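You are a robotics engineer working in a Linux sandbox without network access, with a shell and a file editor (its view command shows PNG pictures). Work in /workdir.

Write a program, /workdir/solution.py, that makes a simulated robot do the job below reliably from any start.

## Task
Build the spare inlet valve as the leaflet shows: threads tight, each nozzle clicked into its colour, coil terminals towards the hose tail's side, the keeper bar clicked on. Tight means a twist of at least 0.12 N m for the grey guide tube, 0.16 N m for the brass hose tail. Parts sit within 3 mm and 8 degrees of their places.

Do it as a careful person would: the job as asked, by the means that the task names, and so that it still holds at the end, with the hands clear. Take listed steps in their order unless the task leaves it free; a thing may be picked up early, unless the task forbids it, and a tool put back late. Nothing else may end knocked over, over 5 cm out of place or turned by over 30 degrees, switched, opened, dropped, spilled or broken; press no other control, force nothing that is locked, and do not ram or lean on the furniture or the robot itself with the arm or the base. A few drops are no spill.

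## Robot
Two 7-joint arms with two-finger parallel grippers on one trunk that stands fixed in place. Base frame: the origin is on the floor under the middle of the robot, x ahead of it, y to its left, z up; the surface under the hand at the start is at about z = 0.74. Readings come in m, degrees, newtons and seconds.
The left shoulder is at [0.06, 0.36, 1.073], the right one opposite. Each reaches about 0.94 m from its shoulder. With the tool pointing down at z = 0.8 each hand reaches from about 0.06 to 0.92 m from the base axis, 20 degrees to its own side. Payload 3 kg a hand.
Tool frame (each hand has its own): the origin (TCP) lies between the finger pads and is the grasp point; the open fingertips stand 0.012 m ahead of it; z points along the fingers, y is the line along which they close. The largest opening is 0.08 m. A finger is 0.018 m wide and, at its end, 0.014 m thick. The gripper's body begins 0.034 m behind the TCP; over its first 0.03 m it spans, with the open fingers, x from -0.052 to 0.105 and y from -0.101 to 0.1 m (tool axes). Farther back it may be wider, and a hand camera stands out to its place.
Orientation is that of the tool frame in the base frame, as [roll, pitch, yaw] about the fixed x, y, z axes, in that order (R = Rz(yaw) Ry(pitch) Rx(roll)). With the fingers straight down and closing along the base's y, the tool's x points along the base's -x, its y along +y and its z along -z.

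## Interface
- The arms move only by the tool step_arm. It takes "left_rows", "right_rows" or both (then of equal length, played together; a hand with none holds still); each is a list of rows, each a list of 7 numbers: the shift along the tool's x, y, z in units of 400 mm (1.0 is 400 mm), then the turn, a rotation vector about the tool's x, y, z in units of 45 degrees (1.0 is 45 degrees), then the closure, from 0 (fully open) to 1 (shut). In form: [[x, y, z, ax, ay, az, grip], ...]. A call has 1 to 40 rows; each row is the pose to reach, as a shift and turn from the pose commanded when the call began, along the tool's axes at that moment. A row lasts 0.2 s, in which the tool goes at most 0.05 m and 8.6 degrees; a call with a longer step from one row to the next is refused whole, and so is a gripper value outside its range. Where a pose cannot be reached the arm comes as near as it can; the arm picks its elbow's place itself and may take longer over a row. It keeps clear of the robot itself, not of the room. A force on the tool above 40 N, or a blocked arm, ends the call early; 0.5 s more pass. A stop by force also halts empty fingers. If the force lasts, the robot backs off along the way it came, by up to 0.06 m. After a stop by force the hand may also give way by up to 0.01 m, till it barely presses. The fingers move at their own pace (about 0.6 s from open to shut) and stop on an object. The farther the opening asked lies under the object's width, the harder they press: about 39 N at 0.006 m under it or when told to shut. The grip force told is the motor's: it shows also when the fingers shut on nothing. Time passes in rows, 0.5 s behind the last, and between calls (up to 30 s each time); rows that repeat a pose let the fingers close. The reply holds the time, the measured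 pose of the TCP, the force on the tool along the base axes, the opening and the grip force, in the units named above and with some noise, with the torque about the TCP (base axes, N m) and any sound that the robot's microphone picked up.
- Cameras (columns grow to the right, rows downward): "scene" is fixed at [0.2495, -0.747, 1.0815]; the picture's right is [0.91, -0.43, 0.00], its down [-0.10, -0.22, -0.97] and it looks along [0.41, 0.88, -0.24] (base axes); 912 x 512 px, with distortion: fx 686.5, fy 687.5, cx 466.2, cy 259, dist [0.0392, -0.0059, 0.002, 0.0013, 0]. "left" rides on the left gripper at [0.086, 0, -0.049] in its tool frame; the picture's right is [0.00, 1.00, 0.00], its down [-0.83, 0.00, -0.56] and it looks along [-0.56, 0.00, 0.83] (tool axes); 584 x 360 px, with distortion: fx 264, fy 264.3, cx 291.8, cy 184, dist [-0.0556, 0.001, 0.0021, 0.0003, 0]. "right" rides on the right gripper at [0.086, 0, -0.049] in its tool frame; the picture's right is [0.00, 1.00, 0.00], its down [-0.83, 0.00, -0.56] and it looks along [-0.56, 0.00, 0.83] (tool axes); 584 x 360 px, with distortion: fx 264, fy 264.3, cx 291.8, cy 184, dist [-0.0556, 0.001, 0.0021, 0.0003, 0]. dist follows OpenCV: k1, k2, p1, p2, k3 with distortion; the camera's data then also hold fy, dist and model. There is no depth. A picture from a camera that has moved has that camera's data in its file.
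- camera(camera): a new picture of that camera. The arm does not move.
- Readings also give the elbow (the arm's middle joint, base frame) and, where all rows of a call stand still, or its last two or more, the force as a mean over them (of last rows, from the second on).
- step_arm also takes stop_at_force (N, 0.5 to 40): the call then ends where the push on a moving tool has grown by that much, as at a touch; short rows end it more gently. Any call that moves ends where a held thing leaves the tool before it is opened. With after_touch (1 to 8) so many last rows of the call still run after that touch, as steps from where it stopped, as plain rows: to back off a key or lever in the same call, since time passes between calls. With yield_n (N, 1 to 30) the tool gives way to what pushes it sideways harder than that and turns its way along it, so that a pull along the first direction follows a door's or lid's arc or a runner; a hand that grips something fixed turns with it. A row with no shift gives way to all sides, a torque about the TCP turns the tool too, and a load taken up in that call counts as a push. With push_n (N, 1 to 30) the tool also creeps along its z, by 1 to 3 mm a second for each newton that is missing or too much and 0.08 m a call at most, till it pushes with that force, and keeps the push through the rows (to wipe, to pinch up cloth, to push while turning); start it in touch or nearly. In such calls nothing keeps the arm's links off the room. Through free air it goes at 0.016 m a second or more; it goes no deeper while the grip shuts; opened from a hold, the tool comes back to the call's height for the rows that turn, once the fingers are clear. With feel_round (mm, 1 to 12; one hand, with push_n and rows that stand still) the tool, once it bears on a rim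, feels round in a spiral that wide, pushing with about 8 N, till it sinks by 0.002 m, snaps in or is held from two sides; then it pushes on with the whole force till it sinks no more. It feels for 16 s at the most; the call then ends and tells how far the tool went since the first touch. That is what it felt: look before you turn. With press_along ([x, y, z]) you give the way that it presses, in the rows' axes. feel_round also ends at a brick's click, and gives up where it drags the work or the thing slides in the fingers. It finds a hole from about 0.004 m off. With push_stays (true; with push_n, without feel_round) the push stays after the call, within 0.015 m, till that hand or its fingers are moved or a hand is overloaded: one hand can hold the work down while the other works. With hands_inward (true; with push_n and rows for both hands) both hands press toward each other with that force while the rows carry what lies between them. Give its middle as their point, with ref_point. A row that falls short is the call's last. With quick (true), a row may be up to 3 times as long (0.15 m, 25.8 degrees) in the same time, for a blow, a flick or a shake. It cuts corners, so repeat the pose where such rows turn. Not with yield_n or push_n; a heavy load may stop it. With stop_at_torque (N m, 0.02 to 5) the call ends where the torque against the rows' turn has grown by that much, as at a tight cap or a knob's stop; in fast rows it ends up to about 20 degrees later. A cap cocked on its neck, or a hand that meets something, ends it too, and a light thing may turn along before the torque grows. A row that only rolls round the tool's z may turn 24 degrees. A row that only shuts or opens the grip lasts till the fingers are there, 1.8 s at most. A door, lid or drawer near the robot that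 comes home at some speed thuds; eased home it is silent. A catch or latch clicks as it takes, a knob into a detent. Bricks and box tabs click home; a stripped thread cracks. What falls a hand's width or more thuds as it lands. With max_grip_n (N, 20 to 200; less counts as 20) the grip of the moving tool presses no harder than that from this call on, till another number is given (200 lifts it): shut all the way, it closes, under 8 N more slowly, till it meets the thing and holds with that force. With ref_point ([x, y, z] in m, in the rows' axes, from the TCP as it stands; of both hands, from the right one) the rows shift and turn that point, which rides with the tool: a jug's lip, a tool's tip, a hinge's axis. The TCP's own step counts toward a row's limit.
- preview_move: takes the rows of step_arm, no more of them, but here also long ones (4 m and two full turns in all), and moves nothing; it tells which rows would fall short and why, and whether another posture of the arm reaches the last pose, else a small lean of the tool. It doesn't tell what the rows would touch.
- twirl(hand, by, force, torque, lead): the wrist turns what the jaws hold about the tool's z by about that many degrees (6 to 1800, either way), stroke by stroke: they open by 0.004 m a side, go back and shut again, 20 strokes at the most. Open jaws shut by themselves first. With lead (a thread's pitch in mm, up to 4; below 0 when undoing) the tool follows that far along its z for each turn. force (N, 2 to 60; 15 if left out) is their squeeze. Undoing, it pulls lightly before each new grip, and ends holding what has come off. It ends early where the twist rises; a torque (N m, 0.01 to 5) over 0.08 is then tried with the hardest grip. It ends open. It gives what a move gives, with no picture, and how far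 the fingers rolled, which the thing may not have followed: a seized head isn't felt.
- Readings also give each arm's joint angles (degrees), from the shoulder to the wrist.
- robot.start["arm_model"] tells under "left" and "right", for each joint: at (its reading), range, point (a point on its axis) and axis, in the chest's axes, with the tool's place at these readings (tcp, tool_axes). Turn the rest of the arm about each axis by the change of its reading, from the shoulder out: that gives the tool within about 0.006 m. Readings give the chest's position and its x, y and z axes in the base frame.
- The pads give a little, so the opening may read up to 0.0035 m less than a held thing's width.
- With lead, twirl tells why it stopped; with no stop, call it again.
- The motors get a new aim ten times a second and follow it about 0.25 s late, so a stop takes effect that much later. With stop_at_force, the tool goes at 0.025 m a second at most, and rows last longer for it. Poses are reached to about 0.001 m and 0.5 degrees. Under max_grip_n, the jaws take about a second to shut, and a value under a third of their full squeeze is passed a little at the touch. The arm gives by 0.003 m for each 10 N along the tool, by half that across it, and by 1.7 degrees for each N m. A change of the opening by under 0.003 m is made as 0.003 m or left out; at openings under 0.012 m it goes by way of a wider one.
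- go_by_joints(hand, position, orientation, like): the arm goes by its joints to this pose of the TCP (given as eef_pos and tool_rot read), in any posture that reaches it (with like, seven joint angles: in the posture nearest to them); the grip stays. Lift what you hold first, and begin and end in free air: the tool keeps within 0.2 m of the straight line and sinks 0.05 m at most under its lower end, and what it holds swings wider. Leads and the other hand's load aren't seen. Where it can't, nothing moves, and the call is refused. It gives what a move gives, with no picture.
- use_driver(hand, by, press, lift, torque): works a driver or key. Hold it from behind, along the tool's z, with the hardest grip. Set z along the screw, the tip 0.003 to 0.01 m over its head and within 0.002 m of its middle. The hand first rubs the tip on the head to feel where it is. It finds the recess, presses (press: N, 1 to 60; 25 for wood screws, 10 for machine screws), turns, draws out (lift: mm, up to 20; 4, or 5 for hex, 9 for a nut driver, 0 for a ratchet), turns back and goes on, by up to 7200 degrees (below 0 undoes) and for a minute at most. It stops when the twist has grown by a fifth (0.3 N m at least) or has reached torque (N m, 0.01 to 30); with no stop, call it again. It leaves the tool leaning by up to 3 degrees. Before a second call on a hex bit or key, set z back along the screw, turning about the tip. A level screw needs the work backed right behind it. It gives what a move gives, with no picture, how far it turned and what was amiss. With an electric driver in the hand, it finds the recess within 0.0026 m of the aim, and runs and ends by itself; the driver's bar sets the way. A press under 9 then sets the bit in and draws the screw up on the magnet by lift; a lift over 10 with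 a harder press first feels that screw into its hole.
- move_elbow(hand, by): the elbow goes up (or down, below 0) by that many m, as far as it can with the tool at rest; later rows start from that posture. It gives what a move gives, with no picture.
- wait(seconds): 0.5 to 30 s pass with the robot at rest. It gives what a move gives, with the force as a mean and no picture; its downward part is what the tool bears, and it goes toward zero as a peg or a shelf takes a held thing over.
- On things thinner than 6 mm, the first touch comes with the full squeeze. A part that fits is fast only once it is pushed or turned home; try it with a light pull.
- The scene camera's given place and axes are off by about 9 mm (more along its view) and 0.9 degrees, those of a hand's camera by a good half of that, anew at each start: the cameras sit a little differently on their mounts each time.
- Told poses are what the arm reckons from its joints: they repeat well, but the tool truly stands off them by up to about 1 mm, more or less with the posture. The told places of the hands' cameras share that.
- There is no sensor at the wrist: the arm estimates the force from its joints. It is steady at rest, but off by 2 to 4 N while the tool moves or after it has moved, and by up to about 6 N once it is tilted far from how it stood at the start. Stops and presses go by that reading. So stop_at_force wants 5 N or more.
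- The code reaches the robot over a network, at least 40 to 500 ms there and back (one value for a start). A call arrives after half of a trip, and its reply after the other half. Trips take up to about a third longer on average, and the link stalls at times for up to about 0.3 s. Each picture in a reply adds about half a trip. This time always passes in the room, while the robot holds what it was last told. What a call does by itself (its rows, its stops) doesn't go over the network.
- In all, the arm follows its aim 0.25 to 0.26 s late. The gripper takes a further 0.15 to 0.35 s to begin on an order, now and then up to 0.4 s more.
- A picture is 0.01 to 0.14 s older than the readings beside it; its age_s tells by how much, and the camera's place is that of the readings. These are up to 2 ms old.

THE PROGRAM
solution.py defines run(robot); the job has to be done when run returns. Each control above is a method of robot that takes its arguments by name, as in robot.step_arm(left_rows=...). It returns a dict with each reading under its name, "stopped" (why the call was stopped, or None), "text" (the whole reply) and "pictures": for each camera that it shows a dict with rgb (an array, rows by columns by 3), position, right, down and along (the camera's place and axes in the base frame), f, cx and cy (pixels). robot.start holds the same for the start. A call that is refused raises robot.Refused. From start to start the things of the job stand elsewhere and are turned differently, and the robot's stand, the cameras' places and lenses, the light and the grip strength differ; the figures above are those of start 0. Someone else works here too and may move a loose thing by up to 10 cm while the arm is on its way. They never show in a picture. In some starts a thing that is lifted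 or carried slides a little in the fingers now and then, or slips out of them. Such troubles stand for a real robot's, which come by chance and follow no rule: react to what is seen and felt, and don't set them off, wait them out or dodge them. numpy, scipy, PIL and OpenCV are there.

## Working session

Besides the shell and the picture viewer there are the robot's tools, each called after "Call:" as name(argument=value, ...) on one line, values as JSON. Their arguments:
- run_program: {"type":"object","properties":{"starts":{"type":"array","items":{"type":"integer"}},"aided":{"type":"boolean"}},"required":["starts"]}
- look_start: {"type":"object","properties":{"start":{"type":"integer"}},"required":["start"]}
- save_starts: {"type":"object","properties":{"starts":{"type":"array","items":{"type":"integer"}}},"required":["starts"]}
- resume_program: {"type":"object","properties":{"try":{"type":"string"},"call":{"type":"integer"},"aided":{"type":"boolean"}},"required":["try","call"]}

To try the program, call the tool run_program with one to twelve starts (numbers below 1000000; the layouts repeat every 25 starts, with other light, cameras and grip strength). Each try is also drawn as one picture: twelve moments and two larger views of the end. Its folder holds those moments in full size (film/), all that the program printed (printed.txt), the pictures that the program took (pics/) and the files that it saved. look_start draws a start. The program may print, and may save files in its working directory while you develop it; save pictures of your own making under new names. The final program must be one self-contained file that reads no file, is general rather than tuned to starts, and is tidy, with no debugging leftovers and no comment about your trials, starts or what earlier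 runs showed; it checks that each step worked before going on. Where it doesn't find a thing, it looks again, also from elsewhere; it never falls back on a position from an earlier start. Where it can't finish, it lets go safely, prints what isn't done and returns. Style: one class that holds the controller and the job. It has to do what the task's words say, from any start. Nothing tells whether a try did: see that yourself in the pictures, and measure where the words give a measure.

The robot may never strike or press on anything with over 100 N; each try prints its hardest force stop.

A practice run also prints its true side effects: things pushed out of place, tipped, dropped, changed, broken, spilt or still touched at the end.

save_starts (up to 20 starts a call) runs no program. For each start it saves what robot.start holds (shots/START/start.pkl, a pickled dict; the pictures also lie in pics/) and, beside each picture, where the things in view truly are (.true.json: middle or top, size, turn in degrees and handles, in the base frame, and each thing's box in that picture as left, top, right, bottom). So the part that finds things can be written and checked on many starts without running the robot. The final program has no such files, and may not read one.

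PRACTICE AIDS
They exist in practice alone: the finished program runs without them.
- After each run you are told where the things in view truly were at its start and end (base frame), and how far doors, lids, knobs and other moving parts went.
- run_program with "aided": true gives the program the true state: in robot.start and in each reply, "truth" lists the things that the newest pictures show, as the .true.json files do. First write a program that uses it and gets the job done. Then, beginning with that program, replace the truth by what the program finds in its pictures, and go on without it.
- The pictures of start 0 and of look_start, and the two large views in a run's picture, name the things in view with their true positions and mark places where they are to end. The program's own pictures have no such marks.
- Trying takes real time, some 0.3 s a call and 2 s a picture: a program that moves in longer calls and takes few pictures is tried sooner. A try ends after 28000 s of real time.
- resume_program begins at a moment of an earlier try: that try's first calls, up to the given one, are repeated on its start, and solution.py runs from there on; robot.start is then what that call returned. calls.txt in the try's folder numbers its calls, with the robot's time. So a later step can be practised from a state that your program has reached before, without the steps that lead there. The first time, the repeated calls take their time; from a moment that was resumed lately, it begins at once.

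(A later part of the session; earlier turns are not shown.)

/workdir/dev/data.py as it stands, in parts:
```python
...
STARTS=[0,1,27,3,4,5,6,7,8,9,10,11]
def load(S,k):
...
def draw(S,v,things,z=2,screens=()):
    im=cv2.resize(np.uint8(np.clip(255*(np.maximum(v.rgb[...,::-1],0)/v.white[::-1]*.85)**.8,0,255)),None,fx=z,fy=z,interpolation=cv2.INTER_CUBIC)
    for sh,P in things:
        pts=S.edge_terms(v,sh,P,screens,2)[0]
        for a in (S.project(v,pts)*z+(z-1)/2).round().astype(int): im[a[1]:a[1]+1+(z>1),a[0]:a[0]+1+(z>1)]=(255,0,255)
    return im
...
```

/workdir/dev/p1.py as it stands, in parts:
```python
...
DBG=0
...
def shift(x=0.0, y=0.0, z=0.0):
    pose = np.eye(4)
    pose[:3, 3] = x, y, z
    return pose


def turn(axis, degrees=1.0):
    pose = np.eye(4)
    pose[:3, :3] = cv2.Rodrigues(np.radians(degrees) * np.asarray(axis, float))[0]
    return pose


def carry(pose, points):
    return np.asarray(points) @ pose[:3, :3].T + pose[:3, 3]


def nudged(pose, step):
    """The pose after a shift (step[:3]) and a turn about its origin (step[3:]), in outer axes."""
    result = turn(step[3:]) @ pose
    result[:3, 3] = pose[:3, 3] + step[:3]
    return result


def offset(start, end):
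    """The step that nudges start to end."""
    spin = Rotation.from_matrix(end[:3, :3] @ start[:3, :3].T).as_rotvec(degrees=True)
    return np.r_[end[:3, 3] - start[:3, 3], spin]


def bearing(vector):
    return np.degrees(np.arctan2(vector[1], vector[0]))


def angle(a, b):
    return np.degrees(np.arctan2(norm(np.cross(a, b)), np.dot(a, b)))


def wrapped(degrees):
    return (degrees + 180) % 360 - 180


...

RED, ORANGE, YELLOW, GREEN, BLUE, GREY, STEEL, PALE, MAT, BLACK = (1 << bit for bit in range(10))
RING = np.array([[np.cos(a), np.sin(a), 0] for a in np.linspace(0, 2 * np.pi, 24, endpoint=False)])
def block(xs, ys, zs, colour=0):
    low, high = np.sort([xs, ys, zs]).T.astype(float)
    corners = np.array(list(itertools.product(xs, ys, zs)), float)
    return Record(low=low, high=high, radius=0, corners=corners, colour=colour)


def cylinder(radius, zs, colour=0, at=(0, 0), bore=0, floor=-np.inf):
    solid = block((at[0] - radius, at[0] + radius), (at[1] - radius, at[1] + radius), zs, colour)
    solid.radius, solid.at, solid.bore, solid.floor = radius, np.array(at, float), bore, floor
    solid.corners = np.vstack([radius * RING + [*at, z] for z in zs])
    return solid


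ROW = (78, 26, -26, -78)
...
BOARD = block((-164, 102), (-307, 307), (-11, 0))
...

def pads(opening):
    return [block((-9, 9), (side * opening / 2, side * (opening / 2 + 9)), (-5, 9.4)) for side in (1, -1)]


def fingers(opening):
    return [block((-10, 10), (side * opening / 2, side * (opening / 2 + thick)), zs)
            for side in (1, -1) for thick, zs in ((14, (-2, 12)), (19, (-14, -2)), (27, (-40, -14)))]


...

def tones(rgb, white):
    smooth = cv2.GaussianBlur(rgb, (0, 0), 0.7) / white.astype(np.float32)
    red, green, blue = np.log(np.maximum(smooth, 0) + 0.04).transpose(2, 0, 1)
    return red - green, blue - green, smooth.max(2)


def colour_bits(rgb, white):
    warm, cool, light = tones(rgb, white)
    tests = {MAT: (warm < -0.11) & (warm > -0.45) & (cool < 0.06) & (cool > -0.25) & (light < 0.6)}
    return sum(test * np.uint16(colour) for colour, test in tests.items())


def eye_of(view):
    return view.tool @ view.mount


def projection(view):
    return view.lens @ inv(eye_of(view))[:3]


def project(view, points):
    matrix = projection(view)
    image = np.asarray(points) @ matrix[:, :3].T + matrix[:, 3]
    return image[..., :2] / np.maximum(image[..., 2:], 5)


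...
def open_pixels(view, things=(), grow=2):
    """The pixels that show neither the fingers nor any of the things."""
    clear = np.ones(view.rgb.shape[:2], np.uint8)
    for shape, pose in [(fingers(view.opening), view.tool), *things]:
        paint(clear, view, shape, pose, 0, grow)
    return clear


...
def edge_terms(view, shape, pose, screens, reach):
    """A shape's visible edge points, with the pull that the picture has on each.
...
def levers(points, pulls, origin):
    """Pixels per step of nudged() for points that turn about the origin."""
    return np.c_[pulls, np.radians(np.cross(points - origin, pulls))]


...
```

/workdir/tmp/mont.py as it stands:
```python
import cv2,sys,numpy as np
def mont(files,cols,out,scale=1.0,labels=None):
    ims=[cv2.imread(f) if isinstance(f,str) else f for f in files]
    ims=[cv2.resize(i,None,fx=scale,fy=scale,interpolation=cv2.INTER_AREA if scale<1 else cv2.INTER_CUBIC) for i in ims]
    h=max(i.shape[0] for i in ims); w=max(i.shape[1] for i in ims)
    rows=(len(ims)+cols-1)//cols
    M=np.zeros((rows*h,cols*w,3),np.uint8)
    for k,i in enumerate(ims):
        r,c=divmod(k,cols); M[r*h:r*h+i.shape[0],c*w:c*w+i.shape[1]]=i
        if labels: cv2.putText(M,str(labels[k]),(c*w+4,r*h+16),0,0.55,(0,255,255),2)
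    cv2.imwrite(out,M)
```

View /workdir/tmp/a.png

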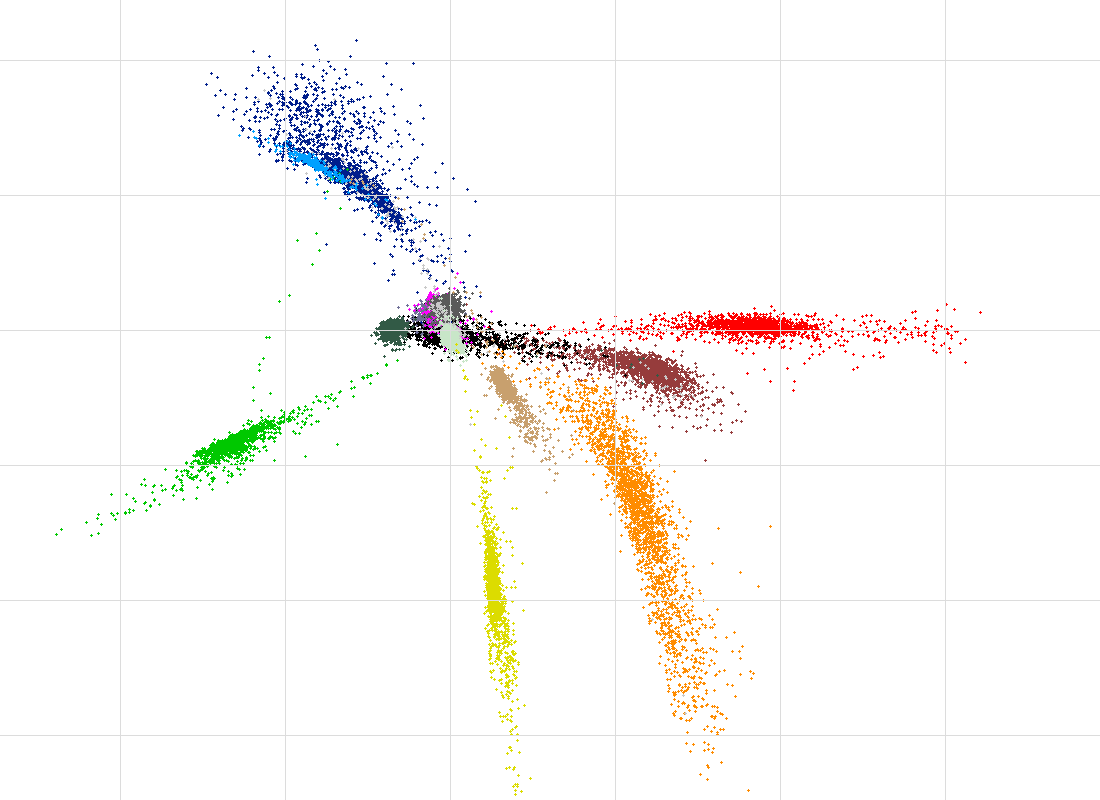

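```bash
cd /workdir && python3 - <<'E'
s=open('dev/p1.py').read()
s=s.replace("RED, ORANGE, YELLOW, GREEN, BLUE, GREY, STEEL, PALE, MAT, BLACK = (1 << bit for bit in range(10))",
"RED, BRICK, ORANGE, YELLOW, GREEN, BLUE, GREY, STEEL, PALE, MAT, DARK = (1 << bit for bit in range(11))")
a=s.index("def tones(");b=s.index("def eye_of(")
s=s[:a]+'''def colour_bits(rgb, white):
    """For each pixel, one bit for every colour that it may have."""
    smooth = np.maximum(cv2.GaussianBlur(rgb, (0, 0), 0.7) / np.float32(white), 0)
    red, green, blue = np.log(smooth + 0.04).transpose(2, 0, 1)
    warm, cool, light = red - green, blue - green, smooth.max(2)
    hue, depth = np.degrees(np.arctan2(cool, warm)), np.hypot(warm, cool)
    tests = {colour: (hue > low) & (hue < high) & (depth > least) for colour, low, high, least in (
        (RED, -6, 20, 0.3), (BRICK, -28, -4, 0.22), (ORANGE, -68, -26, 0.48),
        (YELLOW, -105, -64, 0.3), (GREEN, -160, -120, 0.3), (BLUE, 92, 145, 0.26))}
    near_blue = cv2.dilate(np.uint8(tests[BLUE]), np.ones((5, 5))) > 0
    tests[GREY] = (cool > 0.042) & (warm > -0.12) & (depth < 0.22) & ~near_blue
    tests[STEEL] = (abs(cool) < 0.08) & (abs(warm) < 0.09) & (light < 0.55)
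    tests[PALE] = (depth < 0.14) & (warm > -0.1) & (light > 0.3)
    tests[MAT] = (warm < -0.11) & (warm > -0.45) & (cool < 0.06) & (cool > -0.25) & (light < 0.6)
    tests[DARK] = smooth[..., 0] < 0.5 * cv2.dilate(smooth[..., 0], np.ones((31, 31)))
    return sum(test * np.uint16(colour) for colour, test in tests.items())


'''+s[b:]
s=s.replace('''

def pads(opening):''','''FIXTURES = ([block((-28, 28), (side * 88, side * 110), (0, 12)) for side in (1, -1)]
            + [block((-135, -95), (side * 48, side * 56), (0, 8)) for side in (1, -1)]
            + [block((-135, 40), (-277, -253), (0, 15))])


def kind_of(name, colour, middle, shape, **more):
    """A kind of part: the colour to seek it by and the height of that colour's middle on its axis."""
    return Record(name=name, colour=colour, middle=middle, shape=shape, **more)


STRAINER = kind_of("strainer", ORANGE, 13, [
    cylinder(9.8, (0, 7), STEEL), cylinder(9.8, (7, 12), ORANGE), cylinder(4, (12, 28), ORANGE)])
TAIL = kind_of("hose tail", YELLOW, 13, [
    cylinder(16.5, (0, 16), YELLOW), cylinder(7.6, (16, 40), YELLOW, bore=5.4)])
PLUNGER = kind_of("plunger", BRICK, 2, [cylinder(9.8, (0, 4.5), BRICK), cylinder(4, (4.5, 27), STEEL)])
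TUBE = kind_of("guide tube", GREY, 15, [cylinder(17.4, (0, 15), GREY), cylinder(6, (15, 56), GREY)])
NOZZLES = [kind_of(name + " nozzle", colour, 12, [cylinder(3.6, (0, 8.5), colour), cylinder(7, (8.5, 19.5), colour)])
           for name, colour in (("red", RED), ("yellow", YELLOW), ("green", GREEN), ("blue", BLUE))]
COIL = kind_of("coil", BLUE, 14.5, [
    cylinder(16.4, (0, 29), BLUE, bore=6.8), block((14, 21.8), (-8.7, 8.7), (7.5, 20.5), BLUE),
    block((21.8, 30), (4.3, 5.5), (11, 17), YELLOW), block((21.8, 30), (-5.5, -4.3), (11, 17), YELLOW),
    block((-11.8, -11.7), (-11.5, 11.5), (7.6, 19.8), PALE)])
BAR = kind_of("keeper bar", GREY, 4, [block((-11, 11), (-92, 92), (0, 8.5), GREY)] + [
    cylinder(7.4, (8.5, 8.6), GREY, at=(0, y)) for y in ROW])
KINDS = [BAR, COIL, TUBE, TAIL, STRAINER, PLUNGER, *NOZZLES]


def pads(opening):''',1)
s+='''

def refine(shape, guess, sights, doubt, reaches=(2.5, 2, 1.5, 1.5, 1.5)):
    """Fits a pose to the edges in some (view, screens) pairs, within a doubt about the guess.

    Returns the pose and how well the edges bear it out, from 0 to 1.
    """
    pose, stiffness = guess, 1 / np.square(doubt)
    for reach in reaches:
        points, pulls, offsets, weights = map(np.concatenate, zip(*[
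            edge_terms(view, shape, pose, screens, reach) for view, screens in sights]))
        if len(points) < 12:
            return pose, 0.0
        slopes = levers(points, pulls, pose[:3, 3])
        step = np.linalg.solve(slopes.T @ (slopes * weights[:, None]) + np.diag(stiffness),
                               slopes.T @ (weights * offsets) - stiffness * offset(guess, pose))
        pose = nudged(pose, step)
    return pose, weights.mean()


def coverage(shape, poses, view, clear):
    """For each pose, how many pixels of the painted shape have its colour, and how many it covers."""
    poses = np.asarray(poses)
    turns, places = poses[:, :3, :3].transpose(0, 2, 1), poses[:, None, :3, 3]
    outlines = [project(view, solid.corners @ turns + places) for solid in shape]
    every = np.concatenate(outlines, 1).reshape(-1, 2)
    low = np.clip(every.min(0), 0, np.subtract(clear.shape[::-1], 1)).astype(int)
    high = np.maximum(every.max(0).astype(int), low) + 2
    clear = np.uint16(clear[low[1]:high[1], low[0]:high[0]]) * np.uint16(0xFFFF)
    bits = view.bits[low[1]:high[1], low[0]:high[0]] & clear
    outlines = [np.int32(8 * (points - low)) for points in outlines]
    middles = np.array([(solid.low + solid.high) / 2 for solid in shape]) @ turns + places
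    far_first = np.argsort(-norm(middles - eye_of(view)[:3, 3], axis=2))
    counts = []
    for n, order in enumerate(far_first):
        canvas = np.zeros_like(bits)
        for k in order:
            cv2.fillConvexPoly(canvas, cv2.convexHull(outlines[k][n]), shape[k].colour, cv2.LINE_8, 3)
        counts.append((cv2.countNonZero(canvas & bits), cv2.countNonZero(canvas & clear)))
    return np.array(counts)


def agreement(shape, poses, windows):
    """Right less wrong pixels of each pose over some (view, clear pixels) pairs, and the share of right ones."""
    right, covered = sum(coverage(shape, poses, view, clear) for view, clear in windows).T
    return 2 * right - covered, right / np.maximum(covered, 30)


def attitudes(kind):
    """The ways in which a part may stand, lean or lie."""
    if kind is BAR:
        return [turn(Z, yaw) for yaw in range(-90, 90, 5)]
    tilts, spins = ((0, 25, 90), range(0, 360, 45)) if kind is COIL else ((0, 25, 75, 90, 105, 120, 180), [0])
    return [turn(Z, yaw) @ turn(Y, tilt) @ turn(Z, spin) for tilt in tilts
            for yaw in (range(0, 360, 30) if tilt % 180 else [0]) for spin in spins]


def search_pose(kind, spot, windows, random):
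    """The few poses near a spot in which a part's shape best covers its colours in the pictures."""
    down = shift(z=-kind.middle)
    poses = np.array([shift(*spot) @ attitude for attitude in attitudes(kind)])
    size = np.sqrt(kind.shape[0].high[0] * kind.shape[-1].high[2]) / 4 + 1
    for keep, tries, move, tip in ((40, 8, 1, 0.3), (12, 20, 0.8, 1), (6, 24, 0.5, 0.7), (4, 30, 0.3, 0.5),
                                   (3, 30, 0.2, 0.3), (3, 30, 0.1, 0.2)):
        poses = poses[np.argsort(-agreement(kind.shape, poses @ down, windows)[0])[:keep]]
        steps = random.normal(size=(len(poses), tries, 6)) * np.repeat([move * size, tip * 12], 3)
        steps[:, 0] = 0
        if kind is BAR:
            steps[..., 3:] *= [0, 0, 0.3]
        brood = np.array([nudged(pose, step) for pose, own in zip(poses, steps) for step in own])
        scores = agreement(kind.shape, brood @ down, windows)[0].reshape(len(poses), tries)
        poses = brood[scores.argmax(1) + tries * np.arange(len(poses))]
    return poses @ down


def colour_cloud(windows, board, colours, low, high, pitch=2):
    """Per colour, the cells over the table that most pictures agree on, as an array of levels, y and x."""
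    levels = np.array([-5, 2, 8, 15, 25])
    size = np.ceil((high - low) / pitch).astype(int)
    seen, found = np.zeros((len(levels), *size[::-1]), np.uint8), {}
    for colour in colours:
        found[colour] = seen.copy()
    for view, clear in windows:
        marked = (view.bits | np.uint16(0x8000)) * clear
        for k, level in enumerate(levels):
            grid = np.array([[pitch, 0, low[0]], [0, pitch, low[1]], [0, 0, level], [0, 0, 1]])
            matrix = projection(view) @ board @ grid
            layer = cv2.warpPerspective(marked, matrix, tuple(size), flags=cv2.WARP_INVERSE_MAP)
            depth = matrix[2, 0] * np.arange(size[0]) + matrix[2, 1] * np.arange(size[1])[:, None] + matrix[2, 2]
            layer[(depth < 0) | (depth > 430)] = 0
            seen[k] += layer > 0
            for colour in colours:
                found[colour][k] += layer & colour > 0
    return {colour: (count >= 2) & (count >= 0.66 * seen) for colour, count in found.items()}, levels


def ground_at(board, points):
    """The height of the mat or the table under each point."""
    spots = carry(inv(board), points)[..., :2]
    on_board = ((spots >= BOARD.low[:2]) & (spots <= BOARD.high[:2])).all(-1)
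    return board[2, 3] + np.where(on_board, 0, BOARD.low[2])


def middle_of(kind, pose):
    return carry(pose, kind.middle * Z)


def tilt_of(pose):
    return angle(pose[:3, 2], Z)


def best_views(views, point, things, count):
    """The nearest views that have the point in plain sight, each with its clear pixels."""
    chosen = []
    for view in sorted(views, key=lambda view: norm(eye_of(view)[:3, 3] - point)):
        column, row = np.int32(project(view, point))
        if 8 < column < view.rgb.shape[1] - 8 and 8 < row < view.rgb.shape[0] - 8 and len(chosen) < count:
            clear = open_pixels(view, things, grow=1)
            if clear[row - 6:row + 7, column - 6:column + 7].mean() > 0.5:
                chosen.append((view, clear))
    return chosen


def settle(kind, pose, windows, things, board):
    """Fits a rough pose to the edges, and stands it on the ground if it is nearly upright."""
    sights = [(view, [(fingers(view.opening), view.tool), *things]) for view, _ in windows]
    pose, support = refine(kind.shape, pose, sights, [2, 2, 2, 8, 8, 8])
    if kind is COIL and tilt_of(pose) > 120:
        pose = pose @ COIL_OVER
    if tilt_of(pose) < (14 if kind is PLUNGER else 8):
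        middle = middle_of(kind, pose)
        height = ground_at(board, pose[:3, 3]) if kind is not BAR else pose[2, 3]
        height = min((height, board[2, 3]), key=lambda level: abs(level - pose[2, 3]))
        if abs(height - pose[2, 3]) < 3:
            pose = shift(*middle[:2], height) @ turn(Z, bearing(pose[:3, 0]))
            pose, support = refine(kind.shape, pose, sights, [2, 2, 0.4, 1e-3, 1e-3, 8])
    return pose, support


def identify(kinds, spot, views, things, board, random):
    """The part that best explains the pictures of a spot, or None."""
    windows = best_views(views, spot, things, 4)
    best = None
    for kind in kinds if len(windows) > 1 else []:
        rough = list(search_pose(kind, spot, windows, random))
        if agreement(kind.shape, rough, windows)[1].max() < 0.55:
            continue
        if kind is PLUNGER:
            rough.append(rough[0] @ shift(z=kind.shape[0].high[2]) @ turn(X, 180))
        for pose in rough:
            pose, support = settle(kind, pose, windows, things, board)
            (score,), (share,) = agreement(kind.shape, [pose], windows)
            corners = carry(pose, np.vstack([solid.corners for solid in kind.shape]))
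            gap = (corners[:, 2] - ground_at(board, corners)).min()
            merit = score * (0.3 + support) / (1 + (gap / 8) ** 2 * (kind is not BAR))
            if share > 0.6 and support > 0.2 and (best is None or merit > best.merit):
                best = Record(kind=kind, pose=pose, merit=merit, share=share, support=support, gap=gap)
    return best


def find_parts(views, things, board, kinds, random, around=None):
    """The parts of these kinds on the table, or within 140 mm of a point, other than the known things."""
    low, high = np.array([-230.0, -460]), np.array([300.0, 460])
    if around is not None:
        middle = carry(inv(board), around)[:2]
        low, high = np.maximum(low, middle - 140), np.minimum(high, middle + 140)
    things, parts = list(things), []
    colours = list(dict.fromkeys(kind.colour for kind in kinds))
    clouds, levels = colour_cloud([(view, open_pixels(view, things)) for view in views], board, colours, low, high)
    for colour in colours:
        cloud = np.float32(clouds[colour])
        cells = carry(board, np.stack(np.meshgrid(levels, *[low[k] + 2 * np.arange(cloud.shape[2 - k]) for k in (1, 0)],
                                                  indexing="ij")[::-1], -1))
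        for _ in range(12):
            mass = cv2.GaussianBlur(cloud.sum(0), (0, 0), 3)
            peak = np.unravel_index(mass.argmax(), mass.shape)
            if mass[peak] < 0.12:
                break
            near = norm(cells[..., :2] - cells[0][peak][:2], axis=-1) < 14
            spot = np.average(cells[near], 0, cloud[near])
            part = identify([kind for kind in kinds if kind.colour == colour], spot, views, things, board, random)
            if DBG: print(colour, mass[peak].round(2), spot.round(), part and (part.kind.name, round(part.share, 2), round(part.support, 2), round(part.gap,1)))
            cloud[near] = 0
            if part:
                parts.append(part)
                things.append((part.kind.shape, part.pose))
                full = cloud > 0
                cloud[full] = distance(part.kind.shape, carry(inv(part.pose), cells[full])) > 7
    return parts


def distance(shape, points):
    """How far each point lies outside a shape."""
    gaps = []
    for solid in shape:
        beyond = np.maximum(solid.low - points, points - solid.high)
        if solid.radius:
            beyond = np.stack([norm(points[..., :2] - solid.at, axis=-1) - solid.radius, beyond[..., 2]], -1)
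        gaps.append(norm(np.maximum(beyond, 0), axis=-1) + np.minimum(beyond.max(-1), 0))
    return np.min(gaps, 0)


COIL_OVER = shift(z=29) @ turn(X, 180)
'''
open('dev/p1.py','w').write(s)
E
cat > dev/t_leaf.py <<'E'
from data import *
import p1 as S
C=pickle.load(open('/workdir/dev/cals.pkl','rb')); ims=[];tops=[]
for k in STARTS:
    V,M,told,T=load(S,k)
    for h in M: M[h][:]=C[k][h][0]
    B=C[k]['left'][2]
    def warp(v,F,w,h,p=1):
        H=S.projection(v)@F@np.array([[p,0,0],[0,p,0],[0,0,0],[0,0,1.]])
        im=np.clip(v.rgb[...,::-1]/v.white[::-1]*220,0,255)*S.open_pixels(v)[...,None]
        return cv2.warpPerspective(np.uint8(im),H,(w,h),flags=cv2.WARP_INVERSE_MAP|cv2.INTER_LINEAR)
    F=B@S.shift(330,330,-11)@np.array([[0,-1,0,0],[-1,0,0,0],[0,0,-1,0],[0,0,0,1.]])
    a,b=warp(V[2],F,660,260),warp(V[3],F,660,260); c=np.where((np.arange(660)<330)[None,:,None]&(a>0)|(b==0),a,b)
    for x in (160,180,200,220): c[330-x,::6]=(0,0,255)
    for y in (-250,-200,0,200,250): c[::6,330-y]=(0,0,255)
    ims.append(c)
mont(ims,3,'/workdir/tmp/a.png',.95,STARTS)
E
python3 dev/t_leaf.py
```

```text
(no output)
```

View /workdir/tmp/a.png

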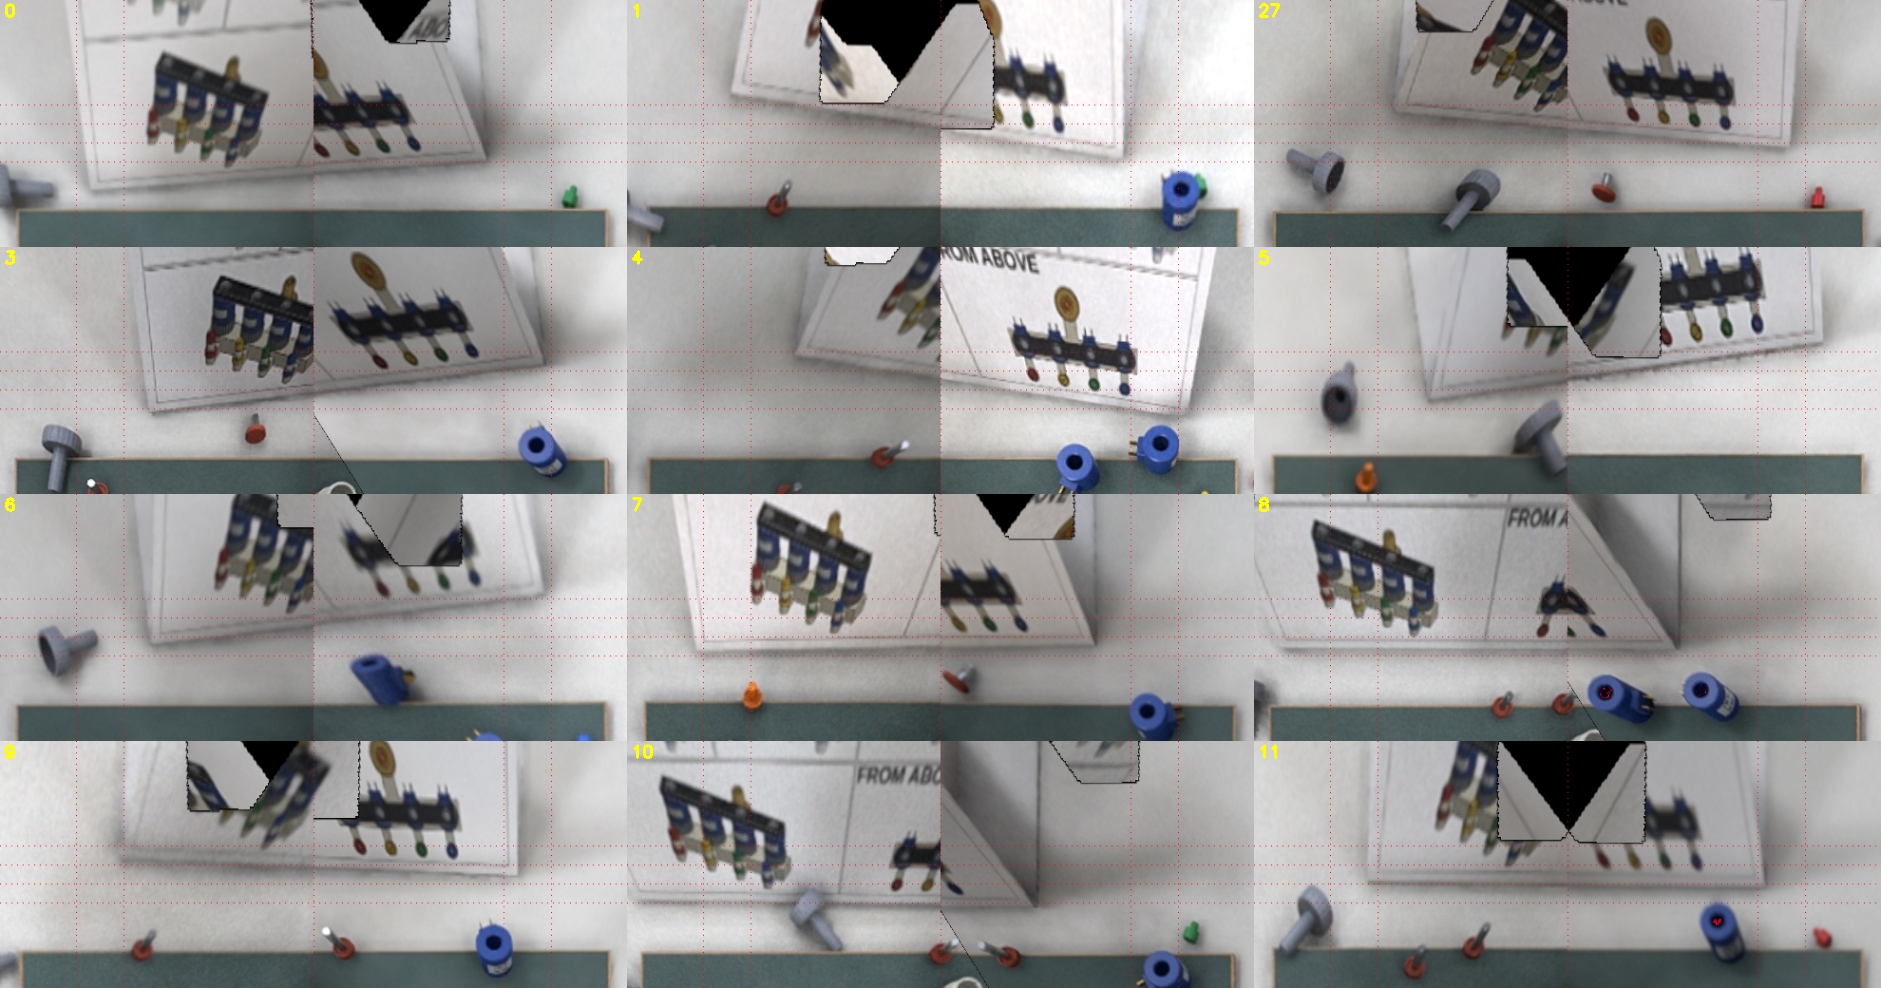

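```bash
cd /workdir && cat > dev/t_leaf2.py <<'E'
from data import *
import p1 as S
C=pickle.load(open('/workdir/dev/cals.pkl','rb')); ims=[]
for k,(x,y,yaw),vs in [(7,(169,47,1.0),(2,6,9)),(3,(181,-28,7),(2,3,12))]:
    V,M,told,T=load(S,k)
    for h in M: M[h][:]=C[k][h][0]
    B=C[k]['left'][2]
    F=B@S.shift(x,y,-11)@S.turn(S.Z,yaw)@S.turn(S.Y,30)@S.shift(0,240,130)@np.array([[0,0,1,0],[-1,0,0,0],[0,-1,0,0],[0,0,0,1.]])
    for i in vs:
        v=V[i]; H=S.projection(v)@F@np.array([[.5,0,0],[0,.5,0],[0,0,0],[0,0,1.]])
        c=cv2.warpPerspective(np.uint8(np.clip(v.rgb[...,::-1]/v.white[::-1]*230,0,255)),H,(960,290),flags=cv2.WARP_INVERSE_MAP|cv2.INTER_LINEAR)
        for b in range(0,130,20): c[260-2*b,::5]=(0,0,255)
        for a in range(-200,201,50): c[::5,480-2*a]=(0,0,255)
        ims.append(c)
mont([ims[i] for i in(0,3,1,4,2,5)],2,'/workdir/tmp/a.png')
E
python3 dev/t_leaf2.py
```

```text
(no output)
```

View /workdir/tmp/a.png

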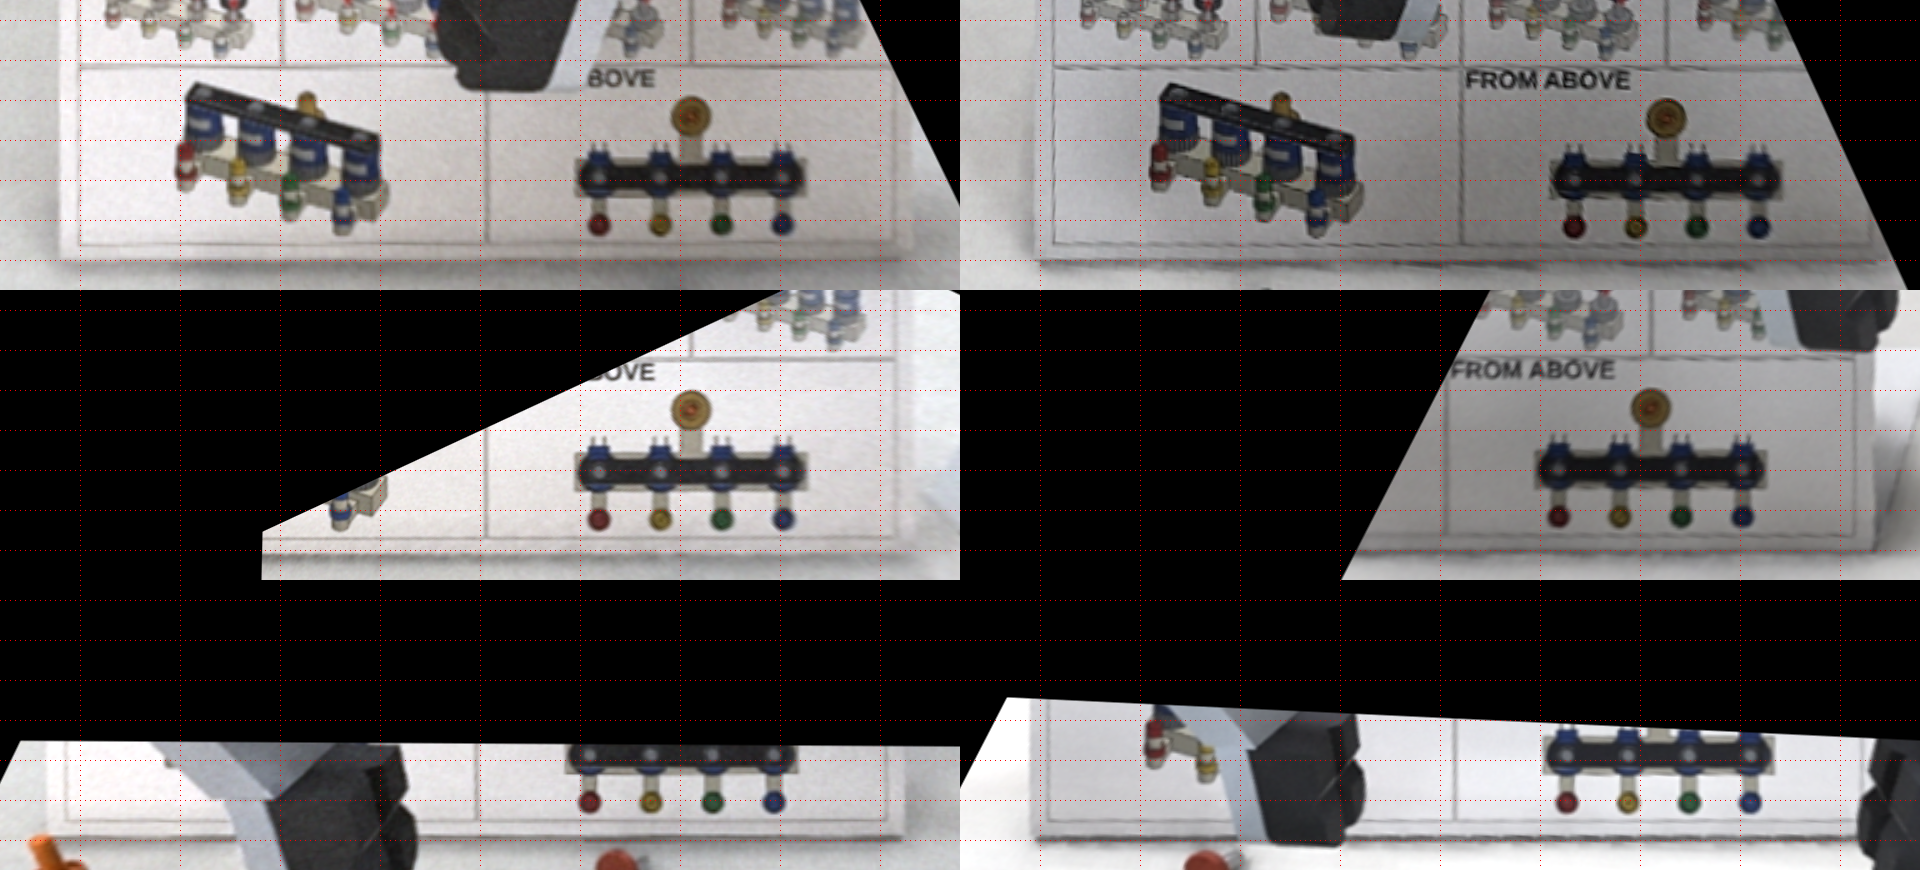

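```bash
cd /workdir && cat >> dev/p1.py <<'E'
LEAFLET = [block((0, 6), (-216, 216), (0, 310))]
LEAFLET_LEAN = 30
LEAFLET_DARK = [(-54, 41), (-72, 41), (-102, 41), (-132, 41), (-152, 41), (-102, 71),
                (141, 76), (128, 79), (116, 66), (102, 72), (90, 58), (76, 65), (63, 50)]
LEAFLET_LIGHT = [(-35, 41), (-172, 41), (-70, 64), (-135, 64), (-72, 20), (-102, 20), (-132, 20),
                 (166, 72), (38, 52), (70, 80), (130, 22), (105, 88), (20, 40)]


def find_leaflet(views, board):
    """The leaflet's pose behind the mat, from the two dark drawings along its foot, or None."""
    marks = np.array([(0, y, z) for y, z in LEAFLET_DARK + LEAFLET_LIGHT])
    wanted = np.float32([1] * len(LEAFLET_DARK) + [-1] * len(LEAFLET_LIGHT))
    feet = np.array([(x, y, BOARD.low[2]) for x in range(120, 250, 4) for y in range(-180, 180, 5)])
    darkness = [cv2.GaussianBlur(np.float32(view.bits & DARK > 0), (0, 0), 2) * open_pixels(view) for view in views]
    best, found = 6, None
    for yaw in range(-18, 19, 2):
        attitude = turn(Z, yaw) @ turn(Y, LEAFLET_LEAN)
        points = carry(board, feet[:, None] + carry(attitude, marks))
        scores = sum(cv2.remap(dark, np.float32(project(view, points)), None, cv2.INTER_NEAREST) @ wanted
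                     for view, dark in zip(views, darkness))
        if scores.max() > best:
            best, found = scores.max(), board @ shift(*feet[scores.argmax()]) @ attitude
    if DBG: print('leaflet', best)
    return found
E
cat > dev/t_det.py <<'E'
from data import *
import p1 as S
np.set_printoptions(precision=1,suppress=True,linewidth=200)
C=pickle.load(open('/workdir/dev/cals.pkl','rb')); ims=[]
ks=[int(a) for a in sys.argv[1:] if a!='v'] or STARTS; S.DBG='v' in sys.argv
H={'strainer':14,'plunger':13.5,'guide tube':28,'coil':15}
for k in ks:
    V,M,told,T=load(S,k)
    for h in M: M[h][:]=C[k][h][0]
    B=C[k]['left'][2]; t0=time.time()
    L=S.find_leaflet(V,B); t1=time.time()
    things=[(S.BODY,B),(S.FIXTURES,B),(S.LEAFLET,L)]
    P=S.find_parts(V,things,B,S.KINDS,np.random.default_rng(0))
    msg=[];used=set()
    for t in T:
        c=np.array(t['centre'])*1e3
        cand=[(S.norm(S.carry(p.pose,[6.75*(p.kind is S.COIL),0,H.get(p.kind.name,10)])-c),i) for i,p in enumerate(P) if all(w in t['name'] for w in p.kind.name.split())]
        d,i=min(cand or [(999,0)])
        if d>10: msg.append(f"MISSING {t['name']} {c}"); continue
        p=P[i]; dt=S.tilt_of(p.pose)-t['tilt']; dy=S.wrapped(S.bearing(p.pose[:,0])-t['yaw']-90) if p.kind is S.COIL and t['tilt']==0 else 0
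        if d>1.8 or abs(dt)>5 or abs(dy)>4: msg.append(f"{p.kind.name} d{d:.1f} tilt {t['tilt']}{dt:+.0f} yaw{dy:+.0f}")
    n=[sum(p.kind is q for p in P) for q in S.KINDS]
    print(k,'%.1f %.1fs'%(t1-t0,time.time()-t1),n,'OK' if n==[1,4,4,1,1,4,1,1,1,1] else 'BAD','min share %.2f sup %.2f'%(min(p.share for p in P),min(p.support for p in P)),msg)
    ims=[draw(S,V[i],things+[(p.kind.shape,p.pose) for p in P],2,[(S.fingers(80),V[i].tool)])[::-1,::-1] for i in (2,3,4,5)]
mont(ims,2,'/workdir/tmp/a.png',.8)
E
python3 dev/t_det.py 27 v
```

```text
leaflet 74.07856
64 4.65 [658. 196. 760.] ('guide tube', np.float64(0.92), np.float64(0.36), np.float64(-0.3))
64 4.59 [598. 196. 759.] ('guide tube', np.float64(0.86), np.float64(0.51), np.float64(-0.4))
64 3.7 [778.  69. 759.] ('guide tube', np.float64(0.82), np.float64(0.38), np.float64(-0.0))
64 3.34 [542. -42. 762.] None
64 2.51 [542.  23. 763.] None
64 2.45 [541. -79. 763.] None
64 2.36 [ 542. -105.  762.] None
64 2.29 [541.   0. 762.] None
64 1.45 [793. 212. 760.] None
64 1.44 [543. -23. 763.] None
64 1.33 [542. -60. 762.] None
64 0.96 [812. 241. 756.] None
32 4.87 [ 603. -240.  761.] ('coil', np.float64(0.89), np.float64(0.52), np.float64(0.1))
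32 4.78 [ 503. -226.  760.] ('coil', np.float64(0.84), np.float64(0.52), np.float64(-0.2))
32 4.33 [464. -55. 758.] ('coil', np.float64(0.85), np.float64(0.53), np.float64(-1.5))
32 4.33 [ 689. -186.  761.] ('coil', np.float64(0.89), np.float64(0.29), np.float64(-4.6))
32 1.57 [ 723. -374.  753.] ('blue nozzle', np.float64(0.72), np.float64(0.4), np.float64(0.2))
32 0.94 [433. -81. 748.] None
32 0.37 [ 674. -155.  770.] None
32 0.29 [ 507. -251.  763.] None
32 0.23 [ 683. -210.  763.] ('blue nozzle', np.float64(0.91), np.float64(0.25), np.float64(5.3))
32 0.21 [ 659. -147.  776.] None
32 0.19 [437. -66. 751.] None
32 0.15 [ 617. -257.  755.] None
8 4.75 [526. 240. 760.] ('hose tail', np.float64(0.83), np.float64(0.45), np.float64(-0.3))
8 1.4 [ 637. -364.  750.] ('yellow nozzle', np.float64(0.88), np.float64(0.52), np.float64(-0.2))
8 0.49 [523. 259. 775.] None
4 1.93 [498.  17. 762.] ('strainer', np.float64(0.69), np.float64(0.36), np.float64(-0.3))
2 1.82 [778. -84. 752.] ('plunger', np.float64(0.89), np.float64(0.45), np.float64(-10.9))
2 1.42 [494. 130. 753.] ('plunger', np.float64(0.7), np.float64(0.47), np.float64(-0.4))
2 1.36 [ 507. -113.  752.] ('plunger', np.float64(0.65), np.float64(0.46), np.float64(-0.4))
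2 1.2 [682. 257. 753.] ('plunger', np.float64(0.63), np.float64(0.5), np.float64(-0.2))
2 0.25 [ 767. -301.  748.] None
1 0.89 [ 774. -302.  750.] ('red nozzle', np.float64(0.64), np.float64(0.29), np.float64(-1.3))
16 2.49 [ 681. -347.  758.] ('green nozzle', np.float64(0.87), np.float64(0.45), np.float64(-0.2))
27 0.4 21.8s [0, 4, 3, 1, 1, 4, 1, 1, 1, 2] BAD min share 0.63 sup 0.25 ['plunger d6.1 tilt 106+25 yaw+0', 'coil d1.9 tilt 0+12 yaw-3', 'red nozzle d4.2 tilt 90+39 yaw+0', 'MISSING grey guide tube [806. 231. 753.]']
```

View /workdir/tmp/a.png

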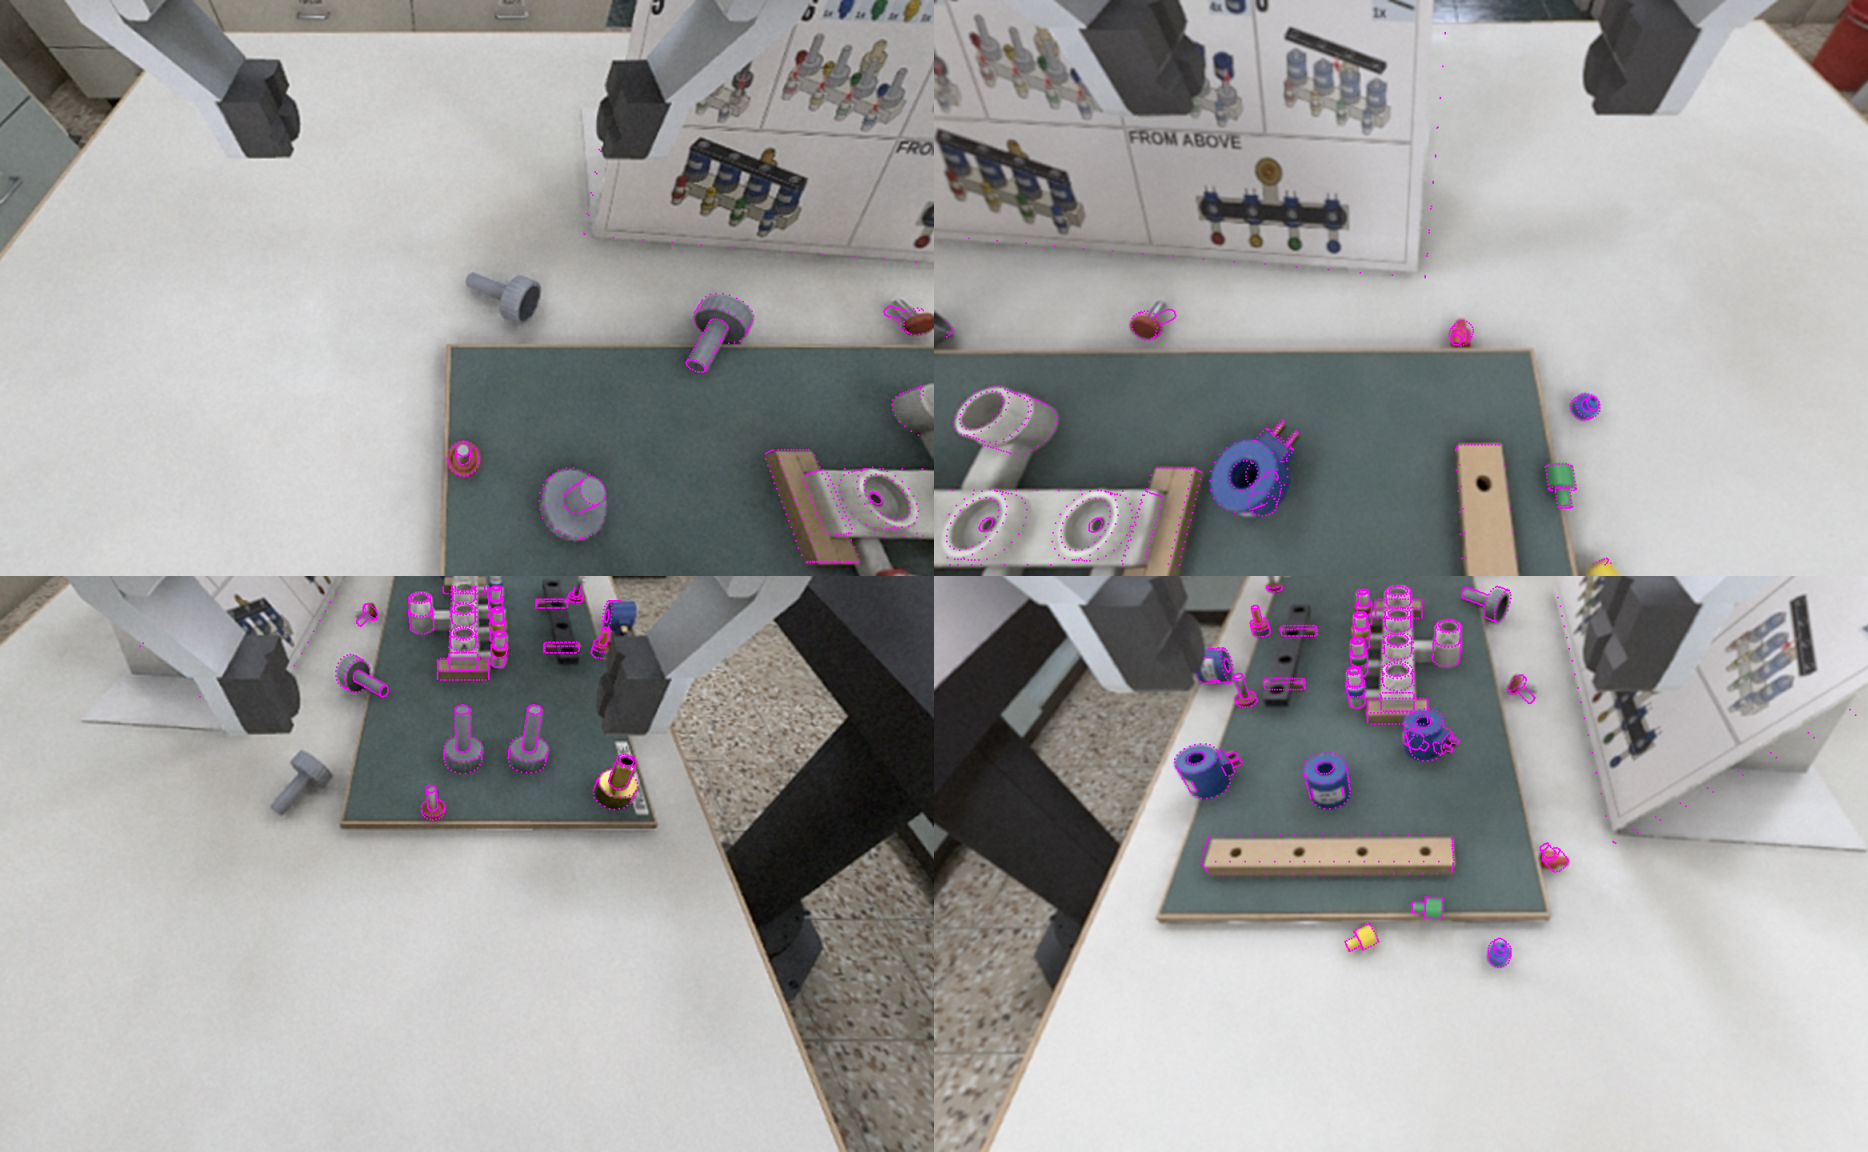

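```bash
cd /workdir && cat >> dev/data.py <<'E'
def showbits(S,v):
    im=np.full(v.bits.shape+(3,),255,np.uint8)
    for b,c in [(S.PALE,(225,225,225)),(S.MAT,(60,70,40)),(S.STEEL,(120,120,120)),(S.GREY,(255,150,200)),(S.BLUE,(255,0,0)),(S.GREEN,(0,220,0)),(S.YELLOW,(0,230,230)),(S.ORANGE,(0,140,255)),(S.BRICK,(40,40,130)),(S.RED,(0,0,255))]: im[v.bits&b>0]=c
    return im[::-1,::-1]
E
python3 - <<'E'
import sys; sys.path.insert(0,'dev')
from data import *
import p1 as S
ims=[]
for k,I in ((27,(2,3,4)),(6,(2,4,5)),(9,(2,4,5))):
    V=load(S,k)[0]; ims+=[showbits(S,V[i]) for i in I]
mont(ims,3,'tmp/a.png',1)
E
```

```text
(no output)
```

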